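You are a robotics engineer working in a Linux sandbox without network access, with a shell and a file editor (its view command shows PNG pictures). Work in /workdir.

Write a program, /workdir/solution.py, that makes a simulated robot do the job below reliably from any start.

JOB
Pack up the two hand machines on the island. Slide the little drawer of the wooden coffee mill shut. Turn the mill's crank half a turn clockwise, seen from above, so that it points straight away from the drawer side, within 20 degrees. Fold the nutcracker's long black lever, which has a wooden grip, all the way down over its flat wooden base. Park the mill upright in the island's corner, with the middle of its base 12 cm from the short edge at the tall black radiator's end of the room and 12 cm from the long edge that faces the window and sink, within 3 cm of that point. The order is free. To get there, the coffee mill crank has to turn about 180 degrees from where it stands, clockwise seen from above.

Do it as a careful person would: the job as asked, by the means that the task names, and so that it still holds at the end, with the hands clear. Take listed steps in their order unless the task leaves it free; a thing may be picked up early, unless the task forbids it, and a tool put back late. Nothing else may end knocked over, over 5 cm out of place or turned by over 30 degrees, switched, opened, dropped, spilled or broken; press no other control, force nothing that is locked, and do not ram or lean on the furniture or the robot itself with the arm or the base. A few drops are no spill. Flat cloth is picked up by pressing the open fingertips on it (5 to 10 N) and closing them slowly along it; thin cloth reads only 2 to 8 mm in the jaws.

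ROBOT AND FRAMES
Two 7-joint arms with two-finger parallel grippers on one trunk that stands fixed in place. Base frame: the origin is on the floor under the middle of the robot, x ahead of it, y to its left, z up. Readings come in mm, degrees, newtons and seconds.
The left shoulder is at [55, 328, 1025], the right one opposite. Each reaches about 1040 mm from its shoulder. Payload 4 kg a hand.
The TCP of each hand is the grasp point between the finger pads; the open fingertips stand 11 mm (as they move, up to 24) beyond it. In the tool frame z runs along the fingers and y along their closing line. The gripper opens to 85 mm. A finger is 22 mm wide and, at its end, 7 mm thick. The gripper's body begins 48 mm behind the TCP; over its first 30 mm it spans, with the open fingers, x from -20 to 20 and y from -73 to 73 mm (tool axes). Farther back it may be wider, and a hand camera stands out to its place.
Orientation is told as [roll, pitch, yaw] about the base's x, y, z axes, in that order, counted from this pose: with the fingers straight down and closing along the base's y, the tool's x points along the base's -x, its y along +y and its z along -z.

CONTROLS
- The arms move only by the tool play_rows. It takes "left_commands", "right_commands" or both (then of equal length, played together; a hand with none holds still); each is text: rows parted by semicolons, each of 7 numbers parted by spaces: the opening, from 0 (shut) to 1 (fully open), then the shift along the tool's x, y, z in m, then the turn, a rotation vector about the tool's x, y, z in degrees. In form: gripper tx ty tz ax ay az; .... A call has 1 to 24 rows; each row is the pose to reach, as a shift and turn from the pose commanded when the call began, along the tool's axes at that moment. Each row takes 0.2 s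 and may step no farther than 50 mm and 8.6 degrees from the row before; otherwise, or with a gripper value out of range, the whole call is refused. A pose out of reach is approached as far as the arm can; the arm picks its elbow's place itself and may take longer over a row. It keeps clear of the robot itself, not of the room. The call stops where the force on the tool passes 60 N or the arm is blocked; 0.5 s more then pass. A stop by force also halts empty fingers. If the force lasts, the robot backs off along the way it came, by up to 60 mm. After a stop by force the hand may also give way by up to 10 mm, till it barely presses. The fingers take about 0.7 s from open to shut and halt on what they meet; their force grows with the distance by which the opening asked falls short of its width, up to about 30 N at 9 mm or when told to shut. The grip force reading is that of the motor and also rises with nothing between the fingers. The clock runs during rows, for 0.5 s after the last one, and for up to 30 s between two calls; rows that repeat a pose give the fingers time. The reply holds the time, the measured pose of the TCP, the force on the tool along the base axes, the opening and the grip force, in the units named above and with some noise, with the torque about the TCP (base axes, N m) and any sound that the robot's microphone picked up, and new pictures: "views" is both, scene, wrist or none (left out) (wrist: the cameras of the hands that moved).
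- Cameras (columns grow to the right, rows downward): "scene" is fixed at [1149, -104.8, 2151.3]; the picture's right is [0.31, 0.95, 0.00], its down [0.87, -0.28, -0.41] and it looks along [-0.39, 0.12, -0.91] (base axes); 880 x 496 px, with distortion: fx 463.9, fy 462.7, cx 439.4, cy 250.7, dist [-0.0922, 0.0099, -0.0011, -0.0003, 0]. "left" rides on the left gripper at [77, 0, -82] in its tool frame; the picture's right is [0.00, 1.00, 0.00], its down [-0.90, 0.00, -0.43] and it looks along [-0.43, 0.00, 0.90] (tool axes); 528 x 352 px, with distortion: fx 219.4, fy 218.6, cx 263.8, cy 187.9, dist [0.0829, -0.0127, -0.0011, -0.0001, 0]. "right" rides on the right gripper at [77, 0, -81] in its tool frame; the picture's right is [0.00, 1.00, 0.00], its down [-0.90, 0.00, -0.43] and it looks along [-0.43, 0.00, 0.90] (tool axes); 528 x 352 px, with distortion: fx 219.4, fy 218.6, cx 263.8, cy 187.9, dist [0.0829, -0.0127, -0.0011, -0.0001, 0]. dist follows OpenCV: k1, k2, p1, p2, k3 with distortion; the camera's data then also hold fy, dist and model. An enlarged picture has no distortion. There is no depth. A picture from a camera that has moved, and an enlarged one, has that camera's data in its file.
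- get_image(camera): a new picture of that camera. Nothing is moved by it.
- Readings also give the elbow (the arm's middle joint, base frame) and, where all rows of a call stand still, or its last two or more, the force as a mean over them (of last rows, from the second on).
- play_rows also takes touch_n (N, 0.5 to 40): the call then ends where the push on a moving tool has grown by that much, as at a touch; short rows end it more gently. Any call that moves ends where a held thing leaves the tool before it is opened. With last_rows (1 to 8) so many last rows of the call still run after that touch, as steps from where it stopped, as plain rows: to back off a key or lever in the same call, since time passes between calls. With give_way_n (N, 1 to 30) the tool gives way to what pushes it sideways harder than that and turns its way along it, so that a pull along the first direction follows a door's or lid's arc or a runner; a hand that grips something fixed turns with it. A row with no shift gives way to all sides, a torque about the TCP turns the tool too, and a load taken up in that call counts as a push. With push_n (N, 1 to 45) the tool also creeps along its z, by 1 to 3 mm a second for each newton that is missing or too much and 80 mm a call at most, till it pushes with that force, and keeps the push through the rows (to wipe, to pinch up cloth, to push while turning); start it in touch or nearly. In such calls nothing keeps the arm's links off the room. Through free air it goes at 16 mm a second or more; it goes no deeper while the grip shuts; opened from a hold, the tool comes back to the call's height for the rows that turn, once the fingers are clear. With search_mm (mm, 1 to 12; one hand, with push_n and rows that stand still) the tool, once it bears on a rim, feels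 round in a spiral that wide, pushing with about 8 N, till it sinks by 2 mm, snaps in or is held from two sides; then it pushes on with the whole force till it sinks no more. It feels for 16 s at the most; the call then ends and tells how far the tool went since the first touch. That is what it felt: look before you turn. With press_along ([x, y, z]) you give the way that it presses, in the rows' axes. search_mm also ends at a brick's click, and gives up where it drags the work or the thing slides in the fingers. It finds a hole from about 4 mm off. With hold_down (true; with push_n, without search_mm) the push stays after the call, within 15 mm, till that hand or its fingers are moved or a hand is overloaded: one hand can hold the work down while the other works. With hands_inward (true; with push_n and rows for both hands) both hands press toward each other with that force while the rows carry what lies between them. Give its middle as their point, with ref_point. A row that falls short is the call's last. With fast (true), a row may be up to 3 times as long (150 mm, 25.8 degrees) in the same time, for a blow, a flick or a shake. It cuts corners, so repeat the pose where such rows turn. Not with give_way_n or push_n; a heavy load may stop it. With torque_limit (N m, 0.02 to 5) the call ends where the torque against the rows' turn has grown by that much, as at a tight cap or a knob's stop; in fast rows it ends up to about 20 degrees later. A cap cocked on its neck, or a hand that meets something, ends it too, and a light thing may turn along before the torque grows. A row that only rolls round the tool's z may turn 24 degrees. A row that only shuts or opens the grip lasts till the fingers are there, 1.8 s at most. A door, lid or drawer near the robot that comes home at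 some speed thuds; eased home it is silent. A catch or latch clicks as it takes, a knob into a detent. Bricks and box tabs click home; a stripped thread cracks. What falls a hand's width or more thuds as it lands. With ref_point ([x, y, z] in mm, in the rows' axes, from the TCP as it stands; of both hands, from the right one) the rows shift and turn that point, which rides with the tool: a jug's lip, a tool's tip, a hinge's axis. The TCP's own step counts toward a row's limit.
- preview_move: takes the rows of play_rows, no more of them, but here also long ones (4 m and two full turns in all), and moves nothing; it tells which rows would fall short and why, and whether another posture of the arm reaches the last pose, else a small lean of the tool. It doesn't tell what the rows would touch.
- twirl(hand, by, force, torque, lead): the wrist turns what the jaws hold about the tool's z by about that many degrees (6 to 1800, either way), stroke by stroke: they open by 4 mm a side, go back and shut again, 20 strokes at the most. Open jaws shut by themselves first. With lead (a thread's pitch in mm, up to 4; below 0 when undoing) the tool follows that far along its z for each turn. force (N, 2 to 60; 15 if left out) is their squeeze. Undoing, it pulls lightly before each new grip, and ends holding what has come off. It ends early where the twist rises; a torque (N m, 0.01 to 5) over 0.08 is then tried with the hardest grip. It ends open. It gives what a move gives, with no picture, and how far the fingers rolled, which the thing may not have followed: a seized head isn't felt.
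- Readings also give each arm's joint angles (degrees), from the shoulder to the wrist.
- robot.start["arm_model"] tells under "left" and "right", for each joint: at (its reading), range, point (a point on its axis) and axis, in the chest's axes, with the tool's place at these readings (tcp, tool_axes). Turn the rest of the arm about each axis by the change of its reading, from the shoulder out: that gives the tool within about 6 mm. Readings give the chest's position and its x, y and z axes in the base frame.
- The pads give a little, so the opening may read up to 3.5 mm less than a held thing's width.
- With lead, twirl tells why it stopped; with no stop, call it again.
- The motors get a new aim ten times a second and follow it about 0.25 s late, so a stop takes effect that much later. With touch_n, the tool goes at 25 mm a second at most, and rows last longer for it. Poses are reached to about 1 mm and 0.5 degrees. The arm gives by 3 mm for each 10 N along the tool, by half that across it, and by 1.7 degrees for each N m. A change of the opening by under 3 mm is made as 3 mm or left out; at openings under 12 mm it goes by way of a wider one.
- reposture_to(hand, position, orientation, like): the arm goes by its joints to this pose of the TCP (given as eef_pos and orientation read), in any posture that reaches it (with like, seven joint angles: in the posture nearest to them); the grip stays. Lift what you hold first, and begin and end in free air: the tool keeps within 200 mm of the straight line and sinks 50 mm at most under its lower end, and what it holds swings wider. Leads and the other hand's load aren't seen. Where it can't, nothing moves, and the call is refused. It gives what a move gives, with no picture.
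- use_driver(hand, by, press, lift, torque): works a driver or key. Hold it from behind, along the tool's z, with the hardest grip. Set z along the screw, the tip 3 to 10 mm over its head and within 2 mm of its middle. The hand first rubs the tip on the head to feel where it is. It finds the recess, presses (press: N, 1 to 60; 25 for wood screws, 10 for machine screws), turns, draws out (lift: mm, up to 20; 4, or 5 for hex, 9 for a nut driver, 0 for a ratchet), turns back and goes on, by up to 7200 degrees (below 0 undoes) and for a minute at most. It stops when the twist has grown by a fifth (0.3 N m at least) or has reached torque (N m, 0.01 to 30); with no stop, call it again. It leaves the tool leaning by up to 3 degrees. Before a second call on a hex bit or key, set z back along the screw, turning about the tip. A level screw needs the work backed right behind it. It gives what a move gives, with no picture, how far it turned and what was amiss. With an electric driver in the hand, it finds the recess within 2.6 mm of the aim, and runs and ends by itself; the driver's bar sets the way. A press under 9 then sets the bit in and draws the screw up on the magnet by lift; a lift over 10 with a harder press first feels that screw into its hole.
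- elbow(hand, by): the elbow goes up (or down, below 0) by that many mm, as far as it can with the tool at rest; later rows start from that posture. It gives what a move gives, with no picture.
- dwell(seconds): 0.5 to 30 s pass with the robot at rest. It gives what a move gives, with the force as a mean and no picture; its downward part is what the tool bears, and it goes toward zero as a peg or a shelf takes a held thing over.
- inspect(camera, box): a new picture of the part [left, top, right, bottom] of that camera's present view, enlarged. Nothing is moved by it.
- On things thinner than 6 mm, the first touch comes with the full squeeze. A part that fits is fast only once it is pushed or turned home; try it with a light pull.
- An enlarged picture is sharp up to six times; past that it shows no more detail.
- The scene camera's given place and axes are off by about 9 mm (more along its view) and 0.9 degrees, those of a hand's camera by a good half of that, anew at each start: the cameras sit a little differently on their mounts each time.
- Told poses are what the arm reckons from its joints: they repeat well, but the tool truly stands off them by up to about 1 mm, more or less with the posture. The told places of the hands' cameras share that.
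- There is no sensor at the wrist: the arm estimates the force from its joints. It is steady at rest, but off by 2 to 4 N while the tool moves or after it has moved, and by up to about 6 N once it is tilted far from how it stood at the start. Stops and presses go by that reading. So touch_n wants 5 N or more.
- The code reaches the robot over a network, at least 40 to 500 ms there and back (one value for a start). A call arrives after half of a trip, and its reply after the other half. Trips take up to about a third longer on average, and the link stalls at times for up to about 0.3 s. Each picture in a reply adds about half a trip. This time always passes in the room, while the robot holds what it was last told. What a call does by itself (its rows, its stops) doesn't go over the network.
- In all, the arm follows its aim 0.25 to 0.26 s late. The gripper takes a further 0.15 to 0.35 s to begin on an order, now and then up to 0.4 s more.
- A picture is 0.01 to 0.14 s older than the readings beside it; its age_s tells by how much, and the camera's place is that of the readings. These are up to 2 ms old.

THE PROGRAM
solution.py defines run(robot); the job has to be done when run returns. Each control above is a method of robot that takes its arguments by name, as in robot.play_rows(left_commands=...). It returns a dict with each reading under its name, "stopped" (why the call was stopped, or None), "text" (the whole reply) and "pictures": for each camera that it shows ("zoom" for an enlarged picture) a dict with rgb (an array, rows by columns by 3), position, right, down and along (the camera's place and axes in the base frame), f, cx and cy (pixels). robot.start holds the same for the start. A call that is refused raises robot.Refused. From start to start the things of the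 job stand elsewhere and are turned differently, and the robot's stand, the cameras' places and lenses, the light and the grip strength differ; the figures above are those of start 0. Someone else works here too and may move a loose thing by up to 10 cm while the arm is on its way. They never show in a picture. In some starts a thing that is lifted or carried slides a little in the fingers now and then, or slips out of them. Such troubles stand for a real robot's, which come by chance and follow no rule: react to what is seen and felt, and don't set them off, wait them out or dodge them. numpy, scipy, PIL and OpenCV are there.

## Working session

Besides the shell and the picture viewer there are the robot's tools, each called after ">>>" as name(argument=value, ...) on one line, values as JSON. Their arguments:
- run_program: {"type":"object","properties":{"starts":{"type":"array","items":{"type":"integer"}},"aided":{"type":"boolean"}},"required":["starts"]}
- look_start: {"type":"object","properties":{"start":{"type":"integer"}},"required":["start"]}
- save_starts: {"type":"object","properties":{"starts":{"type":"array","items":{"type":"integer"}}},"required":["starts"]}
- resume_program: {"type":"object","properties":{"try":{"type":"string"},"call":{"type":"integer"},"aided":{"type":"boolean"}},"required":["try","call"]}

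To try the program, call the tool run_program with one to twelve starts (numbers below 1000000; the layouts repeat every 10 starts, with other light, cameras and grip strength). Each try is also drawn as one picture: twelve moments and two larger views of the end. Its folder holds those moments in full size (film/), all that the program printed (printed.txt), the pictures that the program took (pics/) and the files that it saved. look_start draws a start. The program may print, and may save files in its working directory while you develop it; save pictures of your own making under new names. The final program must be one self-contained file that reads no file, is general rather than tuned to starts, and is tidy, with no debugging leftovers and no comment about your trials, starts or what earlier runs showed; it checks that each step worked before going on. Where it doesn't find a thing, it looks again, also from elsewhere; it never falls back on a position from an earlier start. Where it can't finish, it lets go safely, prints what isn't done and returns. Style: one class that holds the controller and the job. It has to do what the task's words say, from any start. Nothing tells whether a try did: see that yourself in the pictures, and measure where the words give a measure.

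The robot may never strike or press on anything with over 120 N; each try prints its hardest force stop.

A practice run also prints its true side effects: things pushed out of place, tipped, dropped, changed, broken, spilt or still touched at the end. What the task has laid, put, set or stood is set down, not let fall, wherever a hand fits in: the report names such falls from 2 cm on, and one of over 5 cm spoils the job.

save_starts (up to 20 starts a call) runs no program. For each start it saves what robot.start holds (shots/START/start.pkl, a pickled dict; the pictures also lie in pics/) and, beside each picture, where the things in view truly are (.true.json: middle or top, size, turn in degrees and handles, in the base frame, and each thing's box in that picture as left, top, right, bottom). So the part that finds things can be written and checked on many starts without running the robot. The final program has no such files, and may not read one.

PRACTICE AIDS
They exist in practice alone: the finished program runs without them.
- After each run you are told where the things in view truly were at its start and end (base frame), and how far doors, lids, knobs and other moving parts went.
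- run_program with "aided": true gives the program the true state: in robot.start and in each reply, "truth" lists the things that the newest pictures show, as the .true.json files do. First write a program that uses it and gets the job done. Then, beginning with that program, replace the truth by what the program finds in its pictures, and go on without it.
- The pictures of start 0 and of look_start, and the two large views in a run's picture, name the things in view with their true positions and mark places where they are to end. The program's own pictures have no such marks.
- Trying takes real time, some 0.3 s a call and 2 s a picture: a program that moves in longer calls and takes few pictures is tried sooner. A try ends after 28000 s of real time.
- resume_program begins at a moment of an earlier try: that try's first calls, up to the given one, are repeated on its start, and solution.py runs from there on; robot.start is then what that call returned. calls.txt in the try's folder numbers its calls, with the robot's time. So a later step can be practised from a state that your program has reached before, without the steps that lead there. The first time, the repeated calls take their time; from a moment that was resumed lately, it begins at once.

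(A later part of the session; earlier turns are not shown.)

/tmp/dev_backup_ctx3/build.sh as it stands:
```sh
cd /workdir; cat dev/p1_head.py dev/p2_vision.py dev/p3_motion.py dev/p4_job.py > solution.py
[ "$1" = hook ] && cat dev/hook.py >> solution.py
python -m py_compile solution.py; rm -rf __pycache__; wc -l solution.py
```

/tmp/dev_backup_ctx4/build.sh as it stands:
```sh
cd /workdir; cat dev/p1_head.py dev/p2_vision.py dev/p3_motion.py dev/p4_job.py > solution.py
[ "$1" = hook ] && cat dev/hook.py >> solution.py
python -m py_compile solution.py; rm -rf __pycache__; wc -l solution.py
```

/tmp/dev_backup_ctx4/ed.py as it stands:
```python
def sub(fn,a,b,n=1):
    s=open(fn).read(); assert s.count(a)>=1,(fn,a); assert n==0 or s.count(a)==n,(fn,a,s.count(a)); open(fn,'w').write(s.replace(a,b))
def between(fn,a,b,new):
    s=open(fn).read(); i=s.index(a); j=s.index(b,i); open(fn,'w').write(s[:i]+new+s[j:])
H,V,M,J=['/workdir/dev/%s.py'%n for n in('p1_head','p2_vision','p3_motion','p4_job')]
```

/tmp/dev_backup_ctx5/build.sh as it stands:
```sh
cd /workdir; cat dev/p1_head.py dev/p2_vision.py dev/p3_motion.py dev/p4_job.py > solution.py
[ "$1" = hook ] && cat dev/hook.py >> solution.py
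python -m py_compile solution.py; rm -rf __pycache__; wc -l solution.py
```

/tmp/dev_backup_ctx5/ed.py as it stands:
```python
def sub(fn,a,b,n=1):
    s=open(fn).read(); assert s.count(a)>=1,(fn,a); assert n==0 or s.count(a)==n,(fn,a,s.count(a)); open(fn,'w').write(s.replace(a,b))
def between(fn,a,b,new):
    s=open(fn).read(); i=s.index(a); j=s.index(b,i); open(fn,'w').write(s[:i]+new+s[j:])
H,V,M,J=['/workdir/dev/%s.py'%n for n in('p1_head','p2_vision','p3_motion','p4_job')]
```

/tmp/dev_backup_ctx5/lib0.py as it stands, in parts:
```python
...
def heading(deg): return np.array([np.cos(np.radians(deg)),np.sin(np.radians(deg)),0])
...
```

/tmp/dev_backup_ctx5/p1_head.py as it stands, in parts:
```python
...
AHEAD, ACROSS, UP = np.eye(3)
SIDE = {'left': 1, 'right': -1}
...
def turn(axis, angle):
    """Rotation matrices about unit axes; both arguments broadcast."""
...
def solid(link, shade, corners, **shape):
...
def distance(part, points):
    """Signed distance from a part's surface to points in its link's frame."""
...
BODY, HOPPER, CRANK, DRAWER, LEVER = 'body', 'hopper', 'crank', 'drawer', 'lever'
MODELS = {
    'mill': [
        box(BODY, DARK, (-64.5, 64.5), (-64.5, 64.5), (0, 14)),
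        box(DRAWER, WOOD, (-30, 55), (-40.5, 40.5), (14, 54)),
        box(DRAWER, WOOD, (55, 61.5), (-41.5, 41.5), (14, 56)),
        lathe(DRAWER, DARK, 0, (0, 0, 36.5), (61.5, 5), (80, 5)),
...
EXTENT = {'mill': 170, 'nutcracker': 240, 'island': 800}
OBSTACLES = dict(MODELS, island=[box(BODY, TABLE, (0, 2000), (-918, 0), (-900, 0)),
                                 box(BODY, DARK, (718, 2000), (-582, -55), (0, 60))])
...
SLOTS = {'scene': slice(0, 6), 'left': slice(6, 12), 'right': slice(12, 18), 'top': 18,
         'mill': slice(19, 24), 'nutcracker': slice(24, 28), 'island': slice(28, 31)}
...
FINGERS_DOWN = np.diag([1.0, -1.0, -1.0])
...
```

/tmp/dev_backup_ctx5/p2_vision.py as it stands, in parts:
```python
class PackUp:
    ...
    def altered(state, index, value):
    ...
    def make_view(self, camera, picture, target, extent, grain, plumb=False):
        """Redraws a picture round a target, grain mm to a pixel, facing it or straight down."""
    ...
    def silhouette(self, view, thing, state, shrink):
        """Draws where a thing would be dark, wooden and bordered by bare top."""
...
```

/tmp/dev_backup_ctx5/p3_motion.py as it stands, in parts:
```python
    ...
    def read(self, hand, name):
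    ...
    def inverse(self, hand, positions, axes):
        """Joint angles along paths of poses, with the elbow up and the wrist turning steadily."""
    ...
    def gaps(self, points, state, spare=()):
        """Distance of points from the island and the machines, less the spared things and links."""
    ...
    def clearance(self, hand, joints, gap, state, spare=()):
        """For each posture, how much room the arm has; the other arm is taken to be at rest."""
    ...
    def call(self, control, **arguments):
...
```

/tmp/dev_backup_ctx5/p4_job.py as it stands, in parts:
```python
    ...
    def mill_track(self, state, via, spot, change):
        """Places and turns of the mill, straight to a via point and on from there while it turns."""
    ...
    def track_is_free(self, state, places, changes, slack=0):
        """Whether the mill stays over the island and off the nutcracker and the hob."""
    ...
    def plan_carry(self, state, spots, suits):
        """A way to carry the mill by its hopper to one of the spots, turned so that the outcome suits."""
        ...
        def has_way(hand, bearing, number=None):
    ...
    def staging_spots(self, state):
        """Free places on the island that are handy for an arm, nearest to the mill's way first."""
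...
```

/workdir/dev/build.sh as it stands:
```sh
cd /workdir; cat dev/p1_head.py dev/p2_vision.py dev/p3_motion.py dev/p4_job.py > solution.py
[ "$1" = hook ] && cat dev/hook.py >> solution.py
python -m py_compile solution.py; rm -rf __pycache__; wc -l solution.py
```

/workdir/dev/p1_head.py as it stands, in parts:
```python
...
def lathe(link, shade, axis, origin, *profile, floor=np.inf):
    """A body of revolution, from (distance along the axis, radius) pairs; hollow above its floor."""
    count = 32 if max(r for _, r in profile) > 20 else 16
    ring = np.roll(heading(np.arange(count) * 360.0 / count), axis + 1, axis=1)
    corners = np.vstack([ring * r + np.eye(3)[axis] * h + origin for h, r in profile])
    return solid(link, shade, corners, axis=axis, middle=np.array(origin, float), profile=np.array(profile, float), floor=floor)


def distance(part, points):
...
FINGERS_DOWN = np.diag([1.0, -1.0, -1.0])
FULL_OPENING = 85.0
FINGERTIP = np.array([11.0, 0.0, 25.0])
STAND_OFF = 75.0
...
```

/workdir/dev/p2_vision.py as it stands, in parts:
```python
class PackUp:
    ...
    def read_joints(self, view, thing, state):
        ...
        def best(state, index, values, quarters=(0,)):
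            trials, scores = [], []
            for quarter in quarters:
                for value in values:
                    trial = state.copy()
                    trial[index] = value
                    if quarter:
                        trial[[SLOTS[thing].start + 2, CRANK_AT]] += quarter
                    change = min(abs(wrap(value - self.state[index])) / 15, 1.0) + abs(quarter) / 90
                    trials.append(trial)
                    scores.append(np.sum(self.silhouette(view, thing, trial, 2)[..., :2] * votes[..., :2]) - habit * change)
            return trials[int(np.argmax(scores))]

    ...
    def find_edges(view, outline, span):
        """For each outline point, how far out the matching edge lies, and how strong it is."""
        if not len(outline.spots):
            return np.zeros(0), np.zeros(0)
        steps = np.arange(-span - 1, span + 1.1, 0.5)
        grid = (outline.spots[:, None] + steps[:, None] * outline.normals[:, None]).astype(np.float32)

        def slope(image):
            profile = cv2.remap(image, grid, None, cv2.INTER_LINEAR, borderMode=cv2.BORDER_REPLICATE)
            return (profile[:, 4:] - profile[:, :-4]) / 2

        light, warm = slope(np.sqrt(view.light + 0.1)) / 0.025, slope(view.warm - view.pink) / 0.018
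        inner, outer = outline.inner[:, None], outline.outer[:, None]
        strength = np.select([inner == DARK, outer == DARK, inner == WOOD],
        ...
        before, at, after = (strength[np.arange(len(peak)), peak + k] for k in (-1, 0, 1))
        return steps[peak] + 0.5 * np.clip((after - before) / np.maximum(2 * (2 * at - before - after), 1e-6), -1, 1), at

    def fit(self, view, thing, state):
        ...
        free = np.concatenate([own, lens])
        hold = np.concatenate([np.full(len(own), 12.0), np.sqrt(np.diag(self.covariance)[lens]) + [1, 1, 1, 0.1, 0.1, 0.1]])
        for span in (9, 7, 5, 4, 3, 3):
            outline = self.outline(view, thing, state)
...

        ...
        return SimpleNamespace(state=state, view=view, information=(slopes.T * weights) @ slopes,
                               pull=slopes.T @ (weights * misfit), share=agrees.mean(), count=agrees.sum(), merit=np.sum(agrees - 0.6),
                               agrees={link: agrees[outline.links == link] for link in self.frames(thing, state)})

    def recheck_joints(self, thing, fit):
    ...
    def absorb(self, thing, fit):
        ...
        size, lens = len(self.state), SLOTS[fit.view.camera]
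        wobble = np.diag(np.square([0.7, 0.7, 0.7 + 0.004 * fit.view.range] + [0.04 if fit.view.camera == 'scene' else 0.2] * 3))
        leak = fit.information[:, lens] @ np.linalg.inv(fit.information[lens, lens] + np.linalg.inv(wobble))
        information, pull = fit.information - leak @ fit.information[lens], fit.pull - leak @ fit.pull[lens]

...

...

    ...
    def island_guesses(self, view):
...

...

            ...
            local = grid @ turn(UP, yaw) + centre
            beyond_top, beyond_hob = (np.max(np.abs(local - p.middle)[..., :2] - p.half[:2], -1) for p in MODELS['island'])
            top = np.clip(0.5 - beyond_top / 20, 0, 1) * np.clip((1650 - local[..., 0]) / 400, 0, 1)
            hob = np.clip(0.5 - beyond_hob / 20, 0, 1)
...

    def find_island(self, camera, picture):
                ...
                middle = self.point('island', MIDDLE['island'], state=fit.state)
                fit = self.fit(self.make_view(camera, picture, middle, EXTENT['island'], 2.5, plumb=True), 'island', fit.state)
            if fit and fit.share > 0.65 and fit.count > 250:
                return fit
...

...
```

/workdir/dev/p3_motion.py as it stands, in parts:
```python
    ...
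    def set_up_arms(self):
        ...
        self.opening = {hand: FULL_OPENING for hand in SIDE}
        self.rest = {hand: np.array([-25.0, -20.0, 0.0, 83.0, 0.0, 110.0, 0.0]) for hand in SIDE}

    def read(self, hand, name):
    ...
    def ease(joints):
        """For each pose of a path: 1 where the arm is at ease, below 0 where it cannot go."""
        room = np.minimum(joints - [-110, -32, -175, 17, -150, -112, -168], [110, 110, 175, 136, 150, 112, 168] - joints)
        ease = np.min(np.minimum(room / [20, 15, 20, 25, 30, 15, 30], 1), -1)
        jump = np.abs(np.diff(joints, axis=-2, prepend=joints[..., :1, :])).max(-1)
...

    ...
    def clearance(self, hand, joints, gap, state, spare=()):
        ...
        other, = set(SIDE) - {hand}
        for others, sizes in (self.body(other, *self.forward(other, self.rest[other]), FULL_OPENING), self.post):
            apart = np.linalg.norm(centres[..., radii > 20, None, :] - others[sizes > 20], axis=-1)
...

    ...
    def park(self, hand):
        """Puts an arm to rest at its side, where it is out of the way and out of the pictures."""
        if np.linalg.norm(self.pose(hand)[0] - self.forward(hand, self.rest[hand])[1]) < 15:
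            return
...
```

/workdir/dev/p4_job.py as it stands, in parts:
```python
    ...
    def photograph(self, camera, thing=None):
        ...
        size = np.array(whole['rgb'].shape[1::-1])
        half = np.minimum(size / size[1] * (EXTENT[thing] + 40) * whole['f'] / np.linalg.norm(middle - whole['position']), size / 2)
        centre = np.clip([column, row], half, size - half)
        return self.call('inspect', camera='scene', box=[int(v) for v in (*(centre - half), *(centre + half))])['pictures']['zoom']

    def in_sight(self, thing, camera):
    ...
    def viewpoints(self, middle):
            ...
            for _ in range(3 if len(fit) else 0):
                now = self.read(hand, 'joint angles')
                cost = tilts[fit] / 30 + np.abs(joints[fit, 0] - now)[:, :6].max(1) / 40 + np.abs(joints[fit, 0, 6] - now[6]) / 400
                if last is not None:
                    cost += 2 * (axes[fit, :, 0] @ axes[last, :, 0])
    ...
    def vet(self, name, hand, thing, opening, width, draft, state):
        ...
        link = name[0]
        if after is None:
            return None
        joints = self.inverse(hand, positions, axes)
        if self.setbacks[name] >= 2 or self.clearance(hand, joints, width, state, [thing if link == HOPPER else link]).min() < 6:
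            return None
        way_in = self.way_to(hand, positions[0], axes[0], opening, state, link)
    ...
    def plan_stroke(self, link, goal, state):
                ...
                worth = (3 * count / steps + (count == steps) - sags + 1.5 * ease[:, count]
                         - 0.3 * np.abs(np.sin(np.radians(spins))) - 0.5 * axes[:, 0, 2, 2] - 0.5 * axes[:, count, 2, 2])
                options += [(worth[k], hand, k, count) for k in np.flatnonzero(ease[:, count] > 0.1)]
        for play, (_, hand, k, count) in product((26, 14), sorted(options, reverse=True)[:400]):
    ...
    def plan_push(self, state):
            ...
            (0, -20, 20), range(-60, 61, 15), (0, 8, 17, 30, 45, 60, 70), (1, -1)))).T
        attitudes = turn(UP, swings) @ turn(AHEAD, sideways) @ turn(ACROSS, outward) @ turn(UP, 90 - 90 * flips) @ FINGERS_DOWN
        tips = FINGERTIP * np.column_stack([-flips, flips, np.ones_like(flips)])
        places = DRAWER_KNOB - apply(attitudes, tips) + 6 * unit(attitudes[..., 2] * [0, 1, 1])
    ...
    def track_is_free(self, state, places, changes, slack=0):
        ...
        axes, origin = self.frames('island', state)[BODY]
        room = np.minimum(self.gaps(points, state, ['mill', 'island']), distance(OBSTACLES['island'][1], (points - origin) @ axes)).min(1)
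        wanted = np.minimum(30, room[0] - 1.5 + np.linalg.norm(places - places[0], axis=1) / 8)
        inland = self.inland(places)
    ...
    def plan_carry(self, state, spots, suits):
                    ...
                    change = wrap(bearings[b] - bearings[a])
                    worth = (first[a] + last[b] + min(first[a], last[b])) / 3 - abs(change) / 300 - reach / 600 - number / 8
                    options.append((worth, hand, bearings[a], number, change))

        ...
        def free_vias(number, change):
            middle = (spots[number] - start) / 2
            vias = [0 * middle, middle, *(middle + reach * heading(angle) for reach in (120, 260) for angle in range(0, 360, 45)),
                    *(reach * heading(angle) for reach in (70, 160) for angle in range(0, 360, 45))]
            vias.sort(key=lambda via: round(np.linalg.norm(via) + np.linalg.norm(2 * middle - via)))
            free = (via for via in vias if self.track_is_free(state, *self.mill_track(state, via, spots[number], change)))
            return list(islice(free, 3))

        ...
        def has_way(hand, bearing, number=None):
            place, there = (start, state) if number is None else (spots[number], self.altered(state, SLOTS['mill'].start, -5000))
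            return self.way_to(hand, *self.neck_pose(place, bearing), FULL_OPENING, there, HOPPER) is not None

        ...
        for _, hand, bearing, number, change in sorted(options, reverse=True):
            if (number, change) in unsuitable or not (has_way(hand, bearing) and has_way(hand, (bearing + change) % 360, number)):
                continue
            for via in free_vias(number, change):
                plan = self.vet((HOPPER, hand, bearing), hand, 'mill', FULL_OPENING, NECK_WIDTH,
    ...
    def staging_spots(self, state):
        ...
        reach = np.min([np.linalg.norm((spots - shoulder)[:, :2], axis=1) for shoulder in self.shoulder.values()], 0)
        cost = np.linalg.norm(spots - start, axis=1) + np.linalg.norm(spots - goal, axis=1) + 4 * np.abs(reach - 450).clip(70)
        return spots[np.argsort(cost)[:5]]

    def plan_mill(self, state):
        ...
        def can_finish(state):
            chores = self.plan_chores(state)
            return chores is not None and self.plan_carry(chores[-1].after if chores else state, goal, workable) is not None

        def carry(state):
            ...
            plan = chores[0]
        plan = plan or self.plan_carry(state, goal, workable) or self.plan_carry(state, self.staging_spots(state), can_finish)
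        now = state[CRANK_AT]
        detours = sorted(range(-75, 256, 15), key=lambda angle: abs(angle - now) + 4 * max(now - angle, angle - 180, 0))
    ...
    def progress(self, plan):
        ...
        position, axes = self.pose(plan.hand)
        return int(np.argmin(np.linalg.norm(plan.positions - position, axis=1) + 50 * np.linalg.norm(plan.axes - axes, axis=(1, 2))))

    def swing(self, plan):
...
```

```bash
cd /workdir; cat > /tmp/e1.py <<'EOF'
exec(open('/workdir/dev/ed.py').read())
sub(H,"""    return solid(link, shade, corners, axis=axis, middle=np.array(origin, float), profile=np.array(profile, float), floor=floor)
""","""    return solid(link, shade, corners, axis=axis, middle=np.array(origin, float), profile=np.array(profile, float),
                 floor=floor)
""")
sub(V,"""                    trials.append(trial)
                    scores.append(np.sum(self.silhouette(view, thing, trial, 2)[..., :2] * votes[..., :2]) - habit * change)
""","""                    overlap = np.sum(self.silhouette(view, thing, trial, 2)[..., :2] * votes[..., :2])
                    trials.append(trial)
                    scores.append(overlap - habit * change)
""")
sub(V,"""        return steps[peak] + 0.5 * np.clip((after - before) / np.maximum(2 * (2 * at - before - after), 1e-6), -1, 1), at
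""","""        vertex = (after - before) / np.maximum(2 * (2 * at - before - after), 1e-6)
        return steps[peak] + 0.5 * np.clip(vertex, -1, 1), at
""")
sub(V,"""        hold = np.concatenate([np.full(len(own), 12.0), np.sqrt(np.diag(self.covariance)[lens]) + [1, 1, 1, 0.1, 0.1, 0.1]])
""","""        lens_play = np.sqrt(np.diag(self.covariance)[lens]) + [1, 1, 1, 0.1, 0.1, 0.1]
        hold = np.concatenate([np.full(len(own), 12.0), lens_play])
""")
sub(V,"""                               pull=slopes.T @ (weights * misfit), share=agrees.mean(), count=agrees.sum(), merit=np.sum(agrees - 0.6),
""","""                               pull=slopes.T @ (weights * misfit), share=agrees.mean(), count=agrees.sum(),
                               merit=np.sum(agrees - 0.6),
""")
sub(V,"""        wobble = np.diag(np.square([0.7, 0.7, 0.7 + 0.004 * fit.view.range] + [0.04 if fit.view.camera == 'scene' else 0.2] * 3))
""","""        shake = 0.04 if fit.view.camera == 'scene' else 0.2
        wobble = np.diag(np.square([0.7, 0.7, 0.7 + 0.004 * fit.view.range, shake, shake, shake]))
""")
sub(V,"""            beyond_top, beyond_hob = (np.max(np.abs(local - p.middle)[..., :2] - p.half[:2], -1) for p in MODELS['island'])
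""","""            beyond_top, beyond_hob = (np.max(np.abs(local - part.middle)[..., :2] - part.half[:2], -1)
                                      for part in MODELS['island'])
""")
sub(V,"""                fit = self.fit(self.make_view(camera, picture, middle, EXTENT['island'], 2.5, plumb=True), 'island', fit.state)
""","""                finer = self.make_view(camera, picture, middle, EXTENT['island'], 2.5, plumb=True)
                fit = self.fit(finer, 'island', fit.state)
""")
sub(M,"""        room = np.minimum(joints - [-110, -32, -175, 17, -150, -112, -168], [110, 110, 175, 136, 150, 112, 168] - joints)
""","""        room = np.minimum(joints - JOINT_RANGE[0], JOINT_RANGE[1] - joints)
""")
sub(H,"""FULL_OPENING = 85.0
""","""JOINT_RANGE = np.array([[-110, -32, -175, 17, -150, -112, -168], [110, 110, 175, 136, 150, 112, 168]])
REST_POSTURE = np.array([-25.0, -20.0, 0.0, 83.0, 0.0, 110.0, 0.0])
FULL_OPENING = 85.0
""")
sub(M,"""        self.rest = {hand: np.array([-25.0, -20.0, 0.0, 83.0, 0.0, 110.0, 0.0]) for hand in SIDE}
""","")
sub(M,"self.rest[other]","REST_POSTURE")
sub(M,"self.rest[hand]","REST_POSTURE",2)
sub(M,"""            nearest[near] = np.min([distance(part, local[part.link]) for part in OBSTACLES[thing] if part.link not in spare], 0)\\
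                .clip(None, nearest[near])
""","""            distances = [distance(part, local[part.link]) for part in OBSTACLES[thing] if part.link not in spare]
            nearest[near] = np.min([nearest[near], *distances], 0)
""")
sub(J,"""        half = np.minimum(size / size[1] * (EXTENT[thing] + 40) * whole['f'] / np.linalg.norm(middle - whole['position']), size / 2)
        centre = np.clip([column, row], half, size - half)
        return self.call('inspect', camera='scene', box=[int(v) for v in (*(centre - half), *(centre + half))])['pictures']['zoom']
""","""        radius = (EXTENT[thing] + 40) * whole['f'] / np.linalg.norm(middle - whole['position'])
        half = np.minimum(size / size[1] * radius, size / 2)
        centre = np.clip([column, row], half, size - half)
        corners = [int(value) for value in (*(centre - half), *(centre + half))]
        return self.call('inspect', camera='scene', box=corners)['pictures']['zoom']
""")
sub(J,"""                now = self.read(hand, 'joint angles')
                cost = tilts[fit] / 30 + np.abs(joints[fit, 0] - now)[:, :6].max(1) / 40 + np.abs(joints[fit, 0, 6] - now[6]) / 400
""","""                change = np.abs(joints[fit, 0] - self.read(hand, 'joint angles'))
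                cost = tilts[fit] / 30 + change[:, :6].max(1) / 40 + change[:, 6] / 400
""")
sub(J,"""        if after is None:
            return None
        joints = self.inverse(hand, positions, axes)
        if self.setbacks[name] >= 2 or self.clearance(hand, joints, width, state, [thing if link == HOPPER else link]).min() < 6:
""","""        if after is None or self.setbacks[name] >= 2:
            return None
        joints = self.inverse(hand, positions, axes)
        if self.clearance(hand, joints, width, state, [thing if link == HOPPER else link]).min() < 6:
""")
sub(J,"""                         - 0.3 * np.abs(np.sin(np.radians(spins))) - 0.5 * axes[:, 0, 2, 2] - 0.5 * axes[:, count, 2, 2])
""","""                         - 0.3 * np.abs(np.sin(np.radians(spins))) - 0.5 * (axes[:, 0, 2, 2] + axes[:, count, 2, 2]))
""")
sub(J,"""        attitudes = turn(UP, swings) @ turn(AHEAD, sideways) @ turn(ACROSS, outward) @ turn(UP, 90 - 90 * flips) @ FINGERS_DOWN
""","""        attitudes = (turn(UP, swings) @ turn(AHEAD, sideways) @ turn(ACROSS, outward) @ turn(UP, 90 - 90 * flips)
                     @ FINGERS_DOWN)
""")
sub(J,"""        room = np.minimum(self.gaps(points, state, ['mill', 'island']), distance(OBSTACLES['island'][1], (points - origin) @ axes)).min(1)
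""","""        from_hob = distance(OBSTACLES['island'][1], (points - origin) @ axes)
        room = np.minimum(self.gaps(points, state, ['mill', 'island']), from_hob).min(1)
""")
sub(J,"""                    worth = (first[a] + last[b] + min(first[a], last[b])) / 3 - abs(change) / 300 - reach / 600 - number / 8
""","""                    ease = (first[a] + last[b] + min(first[a], last[b])) / 3
                    worth = ease - abs(change) / 300 - reach / 600 - number / 8
""")
sub(J,"""            vias = [0 * middle, middle, *(middle + reach * heading(angle) for reach in (120, 260) for angle in range(0, 360, 45)),
                    *(reach * heading(angle) for reach in (70, 160) for angle in range(0, 360, 45))]
            vias.sort(key=lambda via: round(np.linalg.norm(via) + np.linalg.norm(2 * middle - via)))
            free = (via for via in vias if self.track_is_free(state, *self.mill_track(state, via, spots[number], change)))
""","""            ring = heading(np.arange(0, 360, 45))
            vias = [0 * middle, middle, *(middle + 120 * ring), *(middle + 260 * ring), *(70 * ring), *(160 * ring)]
            vias.sort(key=lambda via: round(np.linalg.norm(via) + np.linalg.norm(2 * middle - via)))
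            free = (via for via in vias
                    if self.track_is_free(state, *self.mill_track(state, via, spots[number], change)))
""")
sub(J,"""            place, there = (start, state) if number is None else (spots[number], self.altered(state, SLOTS['mill'].start, -5000))
""","""            without_mill = self.altered(state, SLOTS['mill'].start, -5000)
            place, there = (start, state) if number is None else (spots[number], without_mill)
""")
sub(J,"""            if (number, change) in unsuitable or not (has_way(hand, bearing) and has_way(hand, (bearing + change) % 360, number)):
                continue
""","""            if ((number, change) in unsuitable or not has_way(hand, bearing)
                    or not has_way(hand, (bearing + change) % 360, number)):
                continue
""")
sub(J,"""        cost = np.linalg.norm(spots - start, axis=1) + np.linalg.norm(spots - goal, axis=1) + 4 * np.abs(reach - 450).clip(70)
        return spots[np.argsort(cost)[:5]]
""","""        way = np.linalg.norm(spots - start, axis=1) + np.linalg.norm(spots - goal, axis=1)
        return spots[np.argsort(way + 4 * np.abs(reach - 450).clip(70))[:5]]
""")
sub(J,"""            return chores is not None and self.plan_carry(chores[-1].after if chores else state, goal, workable) is not None
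""","""            if chores is None:
                return False
            return self.plan_carry(chores[-1].after if chores else state, goal, workable) is not None
""")
sub(J,"""        plan = plan or self.plan_carry(state, goal, workable) or self.plan_carry(state, self.staging_spots(state), can_finish)
""","""        plan = (plan or self.plan_carry(state, goal, workable)
                or self.plan_carry(state, self.staging_spots(state), can_finish))
""")
sub(J,"""        return int(np.argmin(np.linalg.norm(plan.positions - position, axis=1) + 50 * np.linalg.norm(plan.axes - axes, axis=(1, 2))))
""","""        apart = np.linalg.norm(plan.positions - position, axis=1) + 50 * np.linalg.norm(plan.axes - axes, axis=(1, 2))
        return int(np.argmin(apart))
""")
EOF
python /tmp/e1.py; sh dev/build.sh; awk 'length>120{print FILENAME":"FNR": "$0}' dev/p[1-4]*.py; grep -n "\.rest" dev/*.py | head; cat dev/t4.py
```

```text
1343 solution.py
dev/t4.py:4:    J.known={'island','mill','nutcracker'}; q={h:J.rest[h] for h in SIDE}; out=[]; t=time.time()
dev/t4.py:14:        w=J.way_to(p.hand,p.positions[-1],p.axes[-1],p.opening,J.state,p.link); q={h:J.rest[h] for h in SIDE}; q[p.hand]=J.inverse(p.hand,*p.whole)[-1]
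dev/t4.py:15:        if not J.route(p.hand,q[p.hand],J.rest[p.hand]): out.append('NOPARK')
# offline planner run: plans are taken to work as drafted
exec(open('/workdir/dev/tv.py').read())
def simulate(J,verbose=True):
    J.known={'island','mill','nutcracker'}; q={h:J.rest[h] for h in SIDE}; out=[]; t=time.time()
    for n in range(14):
        p=J.next_plan()
        if not p: break
        r=J.route(p.hand,q[p.hand],p.posture)
        e=J.ease(J.inverse(p.hand,p.positions,p.axes)).min(); tilt=np.degrees(np.arccos(-p.axes[[0,-1],2,2])).round().astype(int)
        s=p.after; d={LEVER:f'{s[27]:.0f}',CRANK:f'{s[22]:.0f}',DRAWER:'',HOPPER:f'{s[19]:.0f},{s[20]:.0f} dy{s[21]-J.state[21]:.0f}'}[p.name[0]]
        out.append(f'{p.name[0]}[{p.hand[0]} {d} t{tilt[0]}-{tilt[1]} e{e:.1f} r{r and len(r)}]')
        if not r: J.setbacks[p.name]+=2; continue
        J.state=p.after.copy()
        w=J.way_to(p.hand,p.positions[-1],p.axes[-1],p.opening,J.state,p.link); q={h:J.rest[h] for h in SIDE}; q[p.hand]=J.inverse(p.hand,*p.whole)[-1]
        if not J.route(p.hand,q[p.hand],J.rest[p.hand]): out.append('NOPARK')
    return J.left_to_do(J.state),out,time.time()-t
if __name__=='__main__':
  for i in map(int,sys.argv[1:]):
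    J,d,T=load(i); J.state=T; left,out,t=simulate(J); print(i,left,' '.join(out),f'{t:.0f}s',flush=True)
```

```bash
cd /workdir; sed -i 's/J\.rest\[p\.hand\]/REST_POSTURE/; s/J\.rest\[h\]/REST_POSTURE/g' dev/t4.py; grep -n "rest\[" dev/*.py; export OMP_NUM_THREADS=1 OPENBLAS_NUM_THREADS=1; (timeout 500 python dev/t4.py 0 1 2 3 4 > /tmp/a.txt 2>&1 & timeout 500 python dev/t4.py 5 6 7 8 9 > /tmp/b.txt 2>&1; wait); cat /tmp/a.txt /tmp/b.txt
```

```text
dev/p2_vision.py:230:            nearest[hit], shade[hit] = enter[hit], part.shade
dev/p3_motion.py:113:            nearest[near] = np.min([nearest[near], *distances], 0)
0 [] lever[l 35 t78-101 e1.0 r1] lever[l 0 t26-56 e0.5 r1] hopper[r 510,-218 dy0 t80-80 e1.0 r1] crank[r 183 t10-10 e1.0 r1] drawer[r  t17-17 e1.0 r1] 5s
1 [] lever[l 24 t54-102 e0.9 r1] lever[l 0 t6-30 e1.0 r1] hopper[r 560,-218 dy15 t80-80 e1.0 r1] crank[r 183 t10-10 e0.7 r2] drawer[r  t17-17 e1.0 r1] 3s
2 [] lever[l 35 t73-109 e1.0 r1] lever[l 0 t31-64 e1.0 r1] hopper[r 510,-218 dy0 t80-80 e0.8 r1] crank[r 183 t10-10 e0.9 r2] drawer[r  t17-17 e1.0 r1] 2s
3 [] lever[r 24 t42-89 e1.0 r1] lever[r 0 t4-20 e1.0 r2] hopper[r 243,-550 dy0 t80-80 e0.4 r2] crank[r 183 t10-10 e0.4 r1] drawer[r  t17-17 e1.0 r1] 2s
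4 [] lever[l 24 t52-96 e0.9 r1] lever[l 0 t6-30 e1.0 r1] hopper[r 510,-268 dy-15 t80-80 e1.0 r1] crank[r 183 t10-10 e0.9 r2] drawer[r  t23-23 e1.0 r1] 2s
5 [] lever[l 24 t52-96 e0.8 r1] lever[l 0 t4-20 e1.0 r1] hopper[r 510,-218 dy0 t80-80 e1.0 r1] crank[r 183 t10-10 e1.0 r2] drawer[r  t17-17 e1.0 r1] 3s
6 [] lever[l 24 t55-86 e1.0 r1] lever[l 12 t42-44 e1.0 r1] lever[l 0 t30-31 e0.9 r1] hopper[l 482,490 dy30 t80-80 e0.5 r1] crank[l 183 t10-10 e1.0 r1] drawer[l  t23-23 e1.0 r1] 11s
7 [] lever[l 35 t65-103 e0.8 r1] lever[l 0 t38-73 e1.0 r1] hopper[r 510,-218 dy15 t80-80 e0.9 r1] crank[r 183 t10-10 e1.0 r1] drawer[r  t17-17 e1.0 r1] 3s
8 [] lever[r 24 t115-65 e1.0 r1] lever[r 0 t70-48 e0.7 r1] crank[r 130 t10-10 e1.0 r2] hopper[l 970,359 dy-15 t80-80 e1.0 r1] crank[l 183 t60-60 e0.4 r1] drawer[l  t60-60 e0.6 r1] 17s
9 [] lever[l 24 t52-75 e1.0 r1] lever[l 0 t32-31 e0.7 r1] hopper[l 482,590 dy45 t80-80 e0.8 r2] crank[l 183 t10-10 e1.0 r1] drawer[l  t17-17 e1.0 r1] 7s
```

```bash
cd /workdir; sh dev/build.sh hook
```

```text
1405 solution.py
```

>>> run_program(starts=[8,3,7,6], aided=true)

```text
start 8: the program ran to its end; ended at 498 s after 206 calls; force stops 0; side effects: none; picture: runs/023_start8/film.png
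truly, at the start (base frame, mm): coffee mill drawer middle [578.0, -155.0, 945.0], slid to 50.0 (shut 0.0, open 70.0); coffee mill crank middle [573.0, -141.0, 1098.0], turned to 90.0 degrees (shut 0.0, open 360.0); nutcracker lever middle [823.0, -294.0, 1112.0], turned to 74.9 degrees (shut 75.0, open 0.0); coffee mill middle [555.0, -84.0, 985.0], turned 18.0 degrees; island far end top [898.0, -49.0, 910.0], turned 45.0 degrees
truly, at the end (base frame, mm): coffee mill drawer middle [971.0, 337.0, 945.0], slid to 0.0 (shut 0.0, open 70.0); coffee mill crank middle [961.0, 421.0, 1098.0], turned to 272.4 degrees (shut 0.0, open 360.0); nutcracker lever middle [901.0, -216.0, 967.0], turned to -0.0 degrees (shut 75.0, open 0.0); coffee mill middle [967.0, 361.0, 985.0], turned 8.0 degrees; island far end top [898.0, -49.0, 910.0], turned 45.0 degrees
truly, parts that move: coffee mill drawer slides from 0 (shut) to 70 (open) mm: 50 at the start, -0 to 50 on the way, 0 at the end; coffee mill crank turns from 0 (shut) to 360 (open) degrees: 90 at the start, 89.4 to 272.4 on the way, 272.4 at the end; nutcracker lever turns from 75 (shut) to 0 (open) degrees: 74.9 at the start, -0 to 74.9 on the way, -0 at the end
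Both machines are packed up.
leR (0) leR (1) ! crR (0) hoL (1) hoL (0) crL (0) drL (1)
off 2 crank 182 drawer 0.0 lever -0.0 nut moved 0 tilt 5 cpu 123

start 3: the program ran to its end; ended at 344 s after 152 calls; force stops 0; side effects: none; picture: runs/023_start3/film.png
truly, at the start (base frame, mm): coffee mill drawer middle [497.0, -785.0, 945.0], slid to 50.0 (shut 0.0, open 70.0); coffee mill crank middle [494.0, -770.0, 1098.0], turned to 90.0 degrees (shut 0.0, open 360.0); nutcracker lever middle [675.0, -477.0, 1112.0], turned to 74.9 degrees (shut 75.0, open 0.0); coffee mill middle [484.0, -711.0, 985.0], turned 10.0 degrees; island far end top [651.0, -622.0, 910.0], turned 135.0 degrees
truly, at the end (base frame, mm): coffee mill drawer middle [248.0, -573.0, 945.0], slid to 0.0 (shut 0.0, open 70.0); coffee mill crank middle [236.0, -489.0, 1098.0], turned to 272.0 degrees (shut 0.0, open 360.0); nutcracker lever middle [597.0, -399.0, 967.0], turned to -0.0 degrees (shut 75.0, open 0.0); coffee mill middle [244.0, -549.0, 985.0], turned 9.0 degrees; island far end top [651.0, -622.0, 910.0], turned 135.0 degrees
truly, parts that move: coffee mill drawer slides from 0 (shut) to 70 (open) mm: 50 at the start, -0 to 50 on the way, 0 at the end; coffee mill crank turns from 0 (shut) to 360 (open) degrees: 90 at the start, 90 to 272 on the way, 272 at the end; nutcracker lever turns from 75 (shut) to 0 (open) degrees: 74.9 at the start, 0 to 75 on the way, -0 at the end; front right hob knob turns from 0 (shut) to 150 (open) degrees: 0 at the start, 0 to 0 on the way, 0 at the end
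Both machines are packed up.
leR (1) leR (1) ! hoR (0) crR (1) drR (0)
off 4 crank 182 drawer 0.0 lever -0.0 nut moved 0 tilt 1 cpu 73

start 7: the program ran to its end; ended at 434 s after 189 calls; force stops 0; side effects: none; picture: runs/023_start7/film.png
truly, at the start (base frame, mm): coffee mill drawer middle [765.0, -14.0, 945.0], slid to 50.0 (shut 0.0, open 70.0); coffee mill crank middle [773.0, -26.0, 1098.0], turned to 90.0 degrees (shut 0.0, open 360.0); nutcracker lever middle [884.0, 106.0, 1112.0], turned to 74.9 degrees (shut 75.0, open 0.0); coffee mill middle [808.0, -75.0, 985.0], turned -145.0 degrees; island far end top [850.0, 20.0, 910.0], turned -180.0 degrees; front right hob knob middle [497.0, 535.0, 928.0], turned to 0.0 degrees (shut 0.0, open 150.0); rear right hob knob middle [497.0, 605.0, 928.0], turned to 0.0 degrees (shut 0.0, open 150.0); front right burner cap middle [640.0, 525.0, 941.0], turned 180.0 degrees; front left hob knob middle [497.0, 675.0, 928.0], turned to 0.0 degrees (shut 0.0, open 150.0)
truly, at the end (base frame, mm): coffee mill drawer middle [495.0, -193.0, 945.0], slid to 0.2 (shut 0.0, open 70.0); coffee mill crank middle [558.0, -250.0, 1098.0], turned to 269.5 degrees (shut 0.0, open 360.0); nutcracker lever middle [775.0, 106.0, 967.0], turned to -0.0 degrees (shut 75.0, open 0.0); coffee mill middle [513.0, -210.0, 985.0], turned -133.0 degrees; island far end top [850.0, 20.0, 910.0], turned -180.0 degrees
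truly, parts that move: coffee mill drawer slides from 0 (shut) to 70 (open) mm: 50 at the start, -0 to 50 on the way, 0.2 at the end; coffee mill crank turns from 0 (shut) to 360 (open) degrees: 90 at the start, 90 to 270.7 on the way, 269.5 at the end; nutcracker lever turns from 75 (shut) to 0 (open) degrees: 74.9 at the start, -0 to 74.9 on the way, -0 at the end; front right hob knob turns from 0 (shut) to 150 (open) degrees: 0 at the start, 0 to 0 on the way, 0 at the end; rear right hob knob turns from 0 (shut) to 150 (open) degrees: 0 at the start, 0 to 0 on the way, 0 at the end; front left hob knob turns from 0 (shut) to 150 (open) degrees: 0 at the start, 0 to 0 on the way, 0 at the end
Both machines are packed up.
leL (5) leL (3) ! hoR (4) crR (3) drR (3) hoR (2)
off 10 crank 180 drawer 0.2 lever -0.0 nut moved 0 tilt 6 cpu 82

start 6: the program ran to its end; ended at 392 s after 150 calls; force stops 0; side effects: none; picture: runs/023_start6/film.png
truly, at the start (base frame, mm): coffee mill drawer middle [486.0, -16.0, 945.0], slid to 50.0 (shut 0.0, open 70.0); coffee mill crank middle [499.0, -9.0, 1098.0], turned to 90.0 degrees (shut 0.0, open 360.0); nutcracker lever middle [840.0, 2.0, 1112.0], turned to 74.9 degrees (shut 75.0, open 0.0); coffee mill middle [552.0, 19.0, 985.0], turned -62.0 degrees; island far end top [720.0, 150.0, 910.0], turned 90.0 degrees
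truly, at the end (base frame, mm): coffee mill drawer middle [471.0, 470.0, 945.0], slid to 0.0 (shut 0.0, open 70.0); coffee mill crank middle [520.0, 538.0, 1098.0], turned to 270.8 degrees (shut 0.0, open 360.0); nutcracker lever middle [840.0, 112.0, 967.0], turned to -0.0 degrees (shut 75.0, open 0.0); coffee mill middle [485.0, 490.0, 985.0], turned -35.0 degrees; island far end top [720.0, 150.0, 910.0], turned 90.0 degrees
truly, parts that move: coffee mill drawer slides from 0 (shut) to 70 (open) mm: 50 at the start, -0 to 50 on the way, 0 at the end; coffee mill crank turns from 0 (shut) to 360 (open) degrees: 90 at the start, 89.5 to 270.8 on the way, 270.8 at the end; nutcracker lever turns from 75 (shut) to 0 (open) degrees: 74.9 at the start, -0 to 75 on the way, -0 at the end
Both machines are packed up.
leL (2) leL (2) hoL (2) crL (2) drL (1)
off 5 crank 181 drawer 0.0 lever -0.0 nut moved 0 tilt 1 cpu 78
```

```bash
cd /workdir; awk '/PLAN \(.hopper/{p=1} /PLAN \(.crank/{p=0} /PLAN \(.drawer/{p=0} p' runs/023_start7/log.txt | cut -c1-260
```

```text
188 PLAN ('hopper', 'right', np.int64(60)) [ 516.6 -219.3  140.4   -0.6   48.2  928.   107.   180.5   -0.2] from [811.3 -73.8 125.4  -0.6  48.2 928.  107.  180.5  -0.2] posture [-10.5  34.8   0.   56.8 -49.1  74.1  78.5]
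193    repo l [ 487.8  299.8 1184.4] F [ 1.5 -0.5 -1.1] g 85.1 q [ 54   0  36  87  21  75 -21] T [ 808.  -75. -235.    0.   50.  924.  106.  180.   -0.] (0, 910.0)   
195    repo l [ 357.2  411.4 1217.3] F [-1.   0.3 -1.9] g 85.1 q [ 12 -10  16  85  11  92 -11] T [ 808.  -75. -235.    0.   50.  924.  106.  180.   -0.] (0, 910.0)   
198    repo l [ 217.6  403.7 1255.7] F [ 0.6  0.5 -0.5] g 85.1 q [-25 -20   0  83   0 110   0] T [ 808.  -75. -235.    0.   50.  924.  106.  180.   -0.] (0, 910.0)   
202    repo r [ 491.8 -334.  1234.7] F [-1.   0.4  1.5] g 85.1 q [-18   8   0  70 -24  92  39] T [ 808.  -75. -235.    0.   50.  924.  106.  180.   -0.] (0, 910.0)   
204    repo r [ 723.9 -224.2 1164.8] F [0.5 3.  3.6] g 85.1 q [-12  35  -2  57 -48  73  78] T [ 808.  -75. -235.    0.   50.  924.  106.  180.   -0.] (0, 910.0)   
205  look nutcracker ['scene'] ['s0.94/535'] step [ 0.1  0.  -0.  -0.1] err [ 4.1  1.1  0.5 -0.3] sd [1.4 1.4 0.2 0.4]
205  look mill ['right', 'scene'] ['r0.86/315', 's0.88/376'] step [0.2 0.3 0.  0.  0.1] err [ 3.5  1.5  0.4 -0.6 -1.7] sd [1.  0.9 0.2 0.2 0.3]
210    play r [ 723.9 -224.3 1165.2] F [0.2 2.9 3.7] g 85.1 q [-12  35  -2  57 -48  73  78] T [ 808.  -75. -235.    0.   50.  924.  106.  180.   -0.] (0, 910.0)   
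218    play r [ 773.7 -139.9 1041.7] F [-0.5  1.4  1.3] g 85.1 q [-19  53 -22  78 -84  54 129] T [ 808.  -75. -235.    0.   50.  924.  106.  180.   -0.] (0, 910.0)   
219  look nutcracker ['scene'] ['s0.94/533'] step [ 0.  0. -0. -0.] err [ 4.4  1.4  0.5 -0.3] sd [1.3 1.3 0.2 0.3]
219  look mill ['right', 'scene'] ['r0.78/310', 's0.89/366'] step [-0.1 -0.5 -0.1 -0.1  0.1] err [ 3.4  0.9  0.4 -0.7 -1.6] sd [0.8 0.9 0.2 0.2 0.2]
228    play r [ 811.   -76.1 1028.7] F [0.5 1.4 1.5] g 85.1 q [-12  57 -22  70 -86  48 126] T [ 808.  -75. -235.    0.   50.  924.  106.  180.   -0.] (0, 910.0)   
228 close_in True err [ 3.4  0.9  0.4 -0.7 -1.6]
229    play r [ 811.4  -76.4 1027.9] F [1.8 0.6 1.3] g 77.2 q [-12  57 -22  71 -86  48 126] T [ 808.  -75. -235.    0.   50.  924.  106.  180.   -0.] (0, 910.0)   
230    play r [ 811.3  -76.5 1027.6] F [ 3.4  0.7 -4.7] g 77.2 q [-12  57 -22  71 -86  48 126] T [ 808.  -75. -235.    0.   50.  924.  106.  180.   -0.] (0, 910.0)   
244    play r [ 515.9 -220.6 1040.8] F [ -0.3   2.8 -14.7] g 76.9 q [-41  39 -21 111 -70  76 145] T [ 514.  -227.  -221.     0.7   49.4  924.   106.   180.    -0. ] (6, 915.0)   
246    play r [ 516.6 -224.  1033.1] F [-0.6 -3.3 -1.6] g 76.9 q [-41  40 -21 110 -69  76 146] T [ 514.  -229.  -220.     0.7   49.4  924.   106.   180.    -0. ] (5, 909.0)   
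247    play r [ 517.7 -225.4 1029.9] F [ 0.2 -5.7 -0.8] g 75.9 q [-41  41 -21 110 -69  75 146] T [ 515.  -231.  -220.     0.7   49.4  924.   106.   180.    -0. ] (3, 909.0)   
250    play r [ 518.7 -226.8 1031.8] F [-1.3 -1.6 -5. ] g 85.1 q [-41  41 -21 110 -69  76 146] T [ 515.  -232.  -221.     0.7   49.4  924.   106.   180.    -0. ] (3, 910.0)   
251    play r [ 517.  -229.4 1028.8] F [ -4.9 -14.8  12.7] g 85.1 q [-42  41 -21 111 -69  75 147] T [ 514.  -234.  -221.     0.7   49.4  924.   106.   180.    -0. ] (2, 910.0)   
255    play r [ 496.6 -292.1 1033.2] F [ 0.   2.6 -0.6] g 85.1 q [-48  41 -18 107 -62  83 144] T [ 512.  -236.  -221.     0.7   49.4  924.   106.   180.    -0. ] (0, 910.0)   
258    play r [ 471.6 -387.1 1158.5] F [-0.4  1.  -0.3] g 85.1 q [-47  21 -12  81 -42  98 112] T [ 512.  -236.  -221.     0.7   49.4  924.   106.   180.    -0. ] (0, 910.0)   
260    play r [ 471.7 -386.9 1158.1] F [-0.5  1.  -0.4] g 85.1 q [-48  21 -12  81 -42  98 112] T [ 512.  -236.  -221.     0.7   49.4  924.   106.   180.    -0. ] (0, 910.0)   
261  look mill ['right', 'scene'] ['r0.82/293', 's0.93/396'] step [ -2.6 -10.9  -1.1   0.9  -0. ] err [ 3.6  1.7 -0.1 -0.4 -1.1] sd [1.1 1.3 0.3 0.5 0.6]
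366 PLAN ('hopper', 'right', np.int64(300)) [ 514.3 -218.1  138.1  180.8    0.6  927.9  106.1  180.2   -0.4] from [ 516.6 -236.7  138.1  180.8    0.6  927.9  106.1  180.2   -0.4] posture [  61.    28.8    0.    66.7   44.5  109.5 -115.1]
380    repo r [ 277.  -204.4 1307.7] F [-2.4  1.4  3.6] g 84.8 q [  26  -15   -2   72   -1  105 -113] T [ 514.  -236.  -222.   180.7    0.   924.   106.   180.    -0. ] (0, 910.0)   
383    repo r [ 428.9  -85.5 1165.6] F [-1.1 -1.6  2.6] g 84.8 q [  61   29    1   67   44  109 -115] T [ 514.  -236.  -222.   180.7    0.   924.   106.   180.    -0. ] (0, 910.0)   
384  look nutcracker ['scene'] ['s0.93/527'] step [ 0.  0.  0. -0.] err [ 3.9  0.1  0.2 -0.4] sd [0.9 0.9 0.1 0.2]
384  look mill ['right', 'scene'] ['r0.89/298', 's0.94/335'] step [-0.3  0.5 -0.  -0.  -0.1] err [ 2.3 -0.2  0.1  0.1  0.5] sd [0.8 0.8 0.2 0.4 0.5]
388    play r [ 429.   -85.9 1166. ] F [-1.  -1.6  2.6] g 84.8 q [  61   29    1   67   44  109 -115] T [ 514.  -236.  -222.   180.7    0.   924.   106.   180.    -0. ] (0, 910.0)   
395    play r [ 478.7 -170.2 1041.3] F [0.  0.7 3.1] g 84.8 q [  63   44    8   94   60   96 -141] T [ 514.  -236.  -222.   180.7    0.   924.   106.   180.    -0. ] (0, 910.0)   
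396  look nutcracker ['scene'] ['s0.93/526'] step [ 0.  0. -0. -0.] err [ 3.9  0.3  0.1 -0.4] sd [0.8 0.9 0.1 0.2]
396  look mill ['right', 'scene'] ['r0.81/249', 's0.94/332'] step [-0.5 -0.4 -0.  -0.  -0.2] err [ 1.8 -0.6  0.   0.1  0.3] sd [0.6 0.7 0.2 0.3 0.4]
402    play r [ 514.8 -235.3 1028.6] F [-2.3 -3.3  0.9] g 85.1 q [  57   42   10  102   65   88 -144] T [ 514.  -236.  -222.   180.7    0.   924.   106.   180.    -0. ] (0, 910.0)   
402 close_in True err [ 1.8 -0.6  0.   0.1  0.3]
404    play r [ 512.6 -236.2 1028. ] F [-7.6 -5.4  2.1] g 79.9 q [  57   43   10  102   65   88 -144] T [ 514.  -236.  -222.   180.7    0.   924.   106.   180.    -0. ] (0, 910.0)   
405    play r [ 515.3 -234.4 1040.1] F [ -1.5  -3.6 -15.1] g 79.9 q [  57   41   11  101   65   88 -142] T [ 515.  -231.  -222.   180.7   -0.   924.   106.   180.    -0. ] (4, 917.0)   
407    play r [ 514.1 -215.8 1039.7] F [  0.6  -1.5 -13.4] g 79.9 q [  58   42   10   98   64   90 -141] T [ 514.  -213.  -222.   180.7   -0.   924.   106.   180.    -0. ] (3, 918.0)   
409    play r [ 514.  -215.  1030.9] F [-1.2  1.1 -8.6] g 79.9 q [  58   44   10   98   64   90 -142] T [ 514.  -213.  -222.   180.7   -0.   924.   106.   180.    -0. ] (2, 910.0)   
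410    play r [ 513.6 -212.8 1029.2] F [-0.4  3.9 -3.3] g 79.5 q [  58   44   10   98   64   90 -142] T [ 514.  -211.  -223.   180.7   -0.   924.   106.   180.    -0. ] (1, 910.0)   
412    play r [ 513.9 -212.9 1029.5] F [ 0.6 -1.9  5. ] g 85.1 q [  58   44   10   98   64   90 -142] T [ 513.  -210.  -223.   179.5    0.2  924.   106.   180.    -0. ] (0, 910.0)   
417    play r [ 476.1 -152.3 1039.2] F [ 1.1 -1.4  2.8] g 85.1 q [  64   45    8   92   59   97 -140] T [ 513.  -210.  -223.   179.5    0.2  924.   106.   180.    -0. ] (0, 910.0)   
420    play r [ 427.1  -67.1 1162.7] F [ 0.7 -0.3  2.7] g 85.1 q [  64   31    3   64   44  110 -115] T [ 513.  -210.  -223.   179.5    0.2  924.   106.   180.    -0. ] (0, 910.0)   
421    play r [ 427.3  -67.1 1162.8] F [ 0.4 -0.4  2.4] g 85.1 q [  64   31    3   64   44  110 -115] T [ 513.  -210.  -223.   179.5    0.2  924.   106.   180.    -0. ] (0, 910.0)   
422  look mill ['right', 'scene'] ['r0.91/306', 's0.93/331'] step [ 0.7  4.8 -0.6 -1.   0.4] err [2.3 0.3 0.5 0.2 0.6] sd [1.  1.  0.3 0.5 0.6]
428    repo r [ 375.1 -341.1 1219.7] F [-0.9 -0.2  1.4] g 85.1 q [ 22   5   5  73  22 110 -56] T [ 513.  -210.  -223.   179.5    0.2  924.   106.   180.    -0. ] (0, 910.0)   
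432    repo r [ 217.4 -403.4 1256. ] F [-1.2  1.  -0.1] g 85.1 q [-25 -20   0  83   0 110   0] T [ 513.  -210.  -223.   179.5    0.2  924.   106.   180.    -0. ] (0, 910.0)   
433  look mill ['scene'] ['s0.93/332'] step [ 0.1 -0.1 -0.  -0.  -0.1] err [2.4 0.2 0.5 0.2 0.5] sd [0.8 0.9 0.2 0.4 0.5]
433  look nutcracker ['scene'] ['s0.93/526'] step [ 0.  0.  0. -0.] err [ 3.6  0.2  0.1 -0.4] sd [0.7 0.9 0.1 0.2]
```

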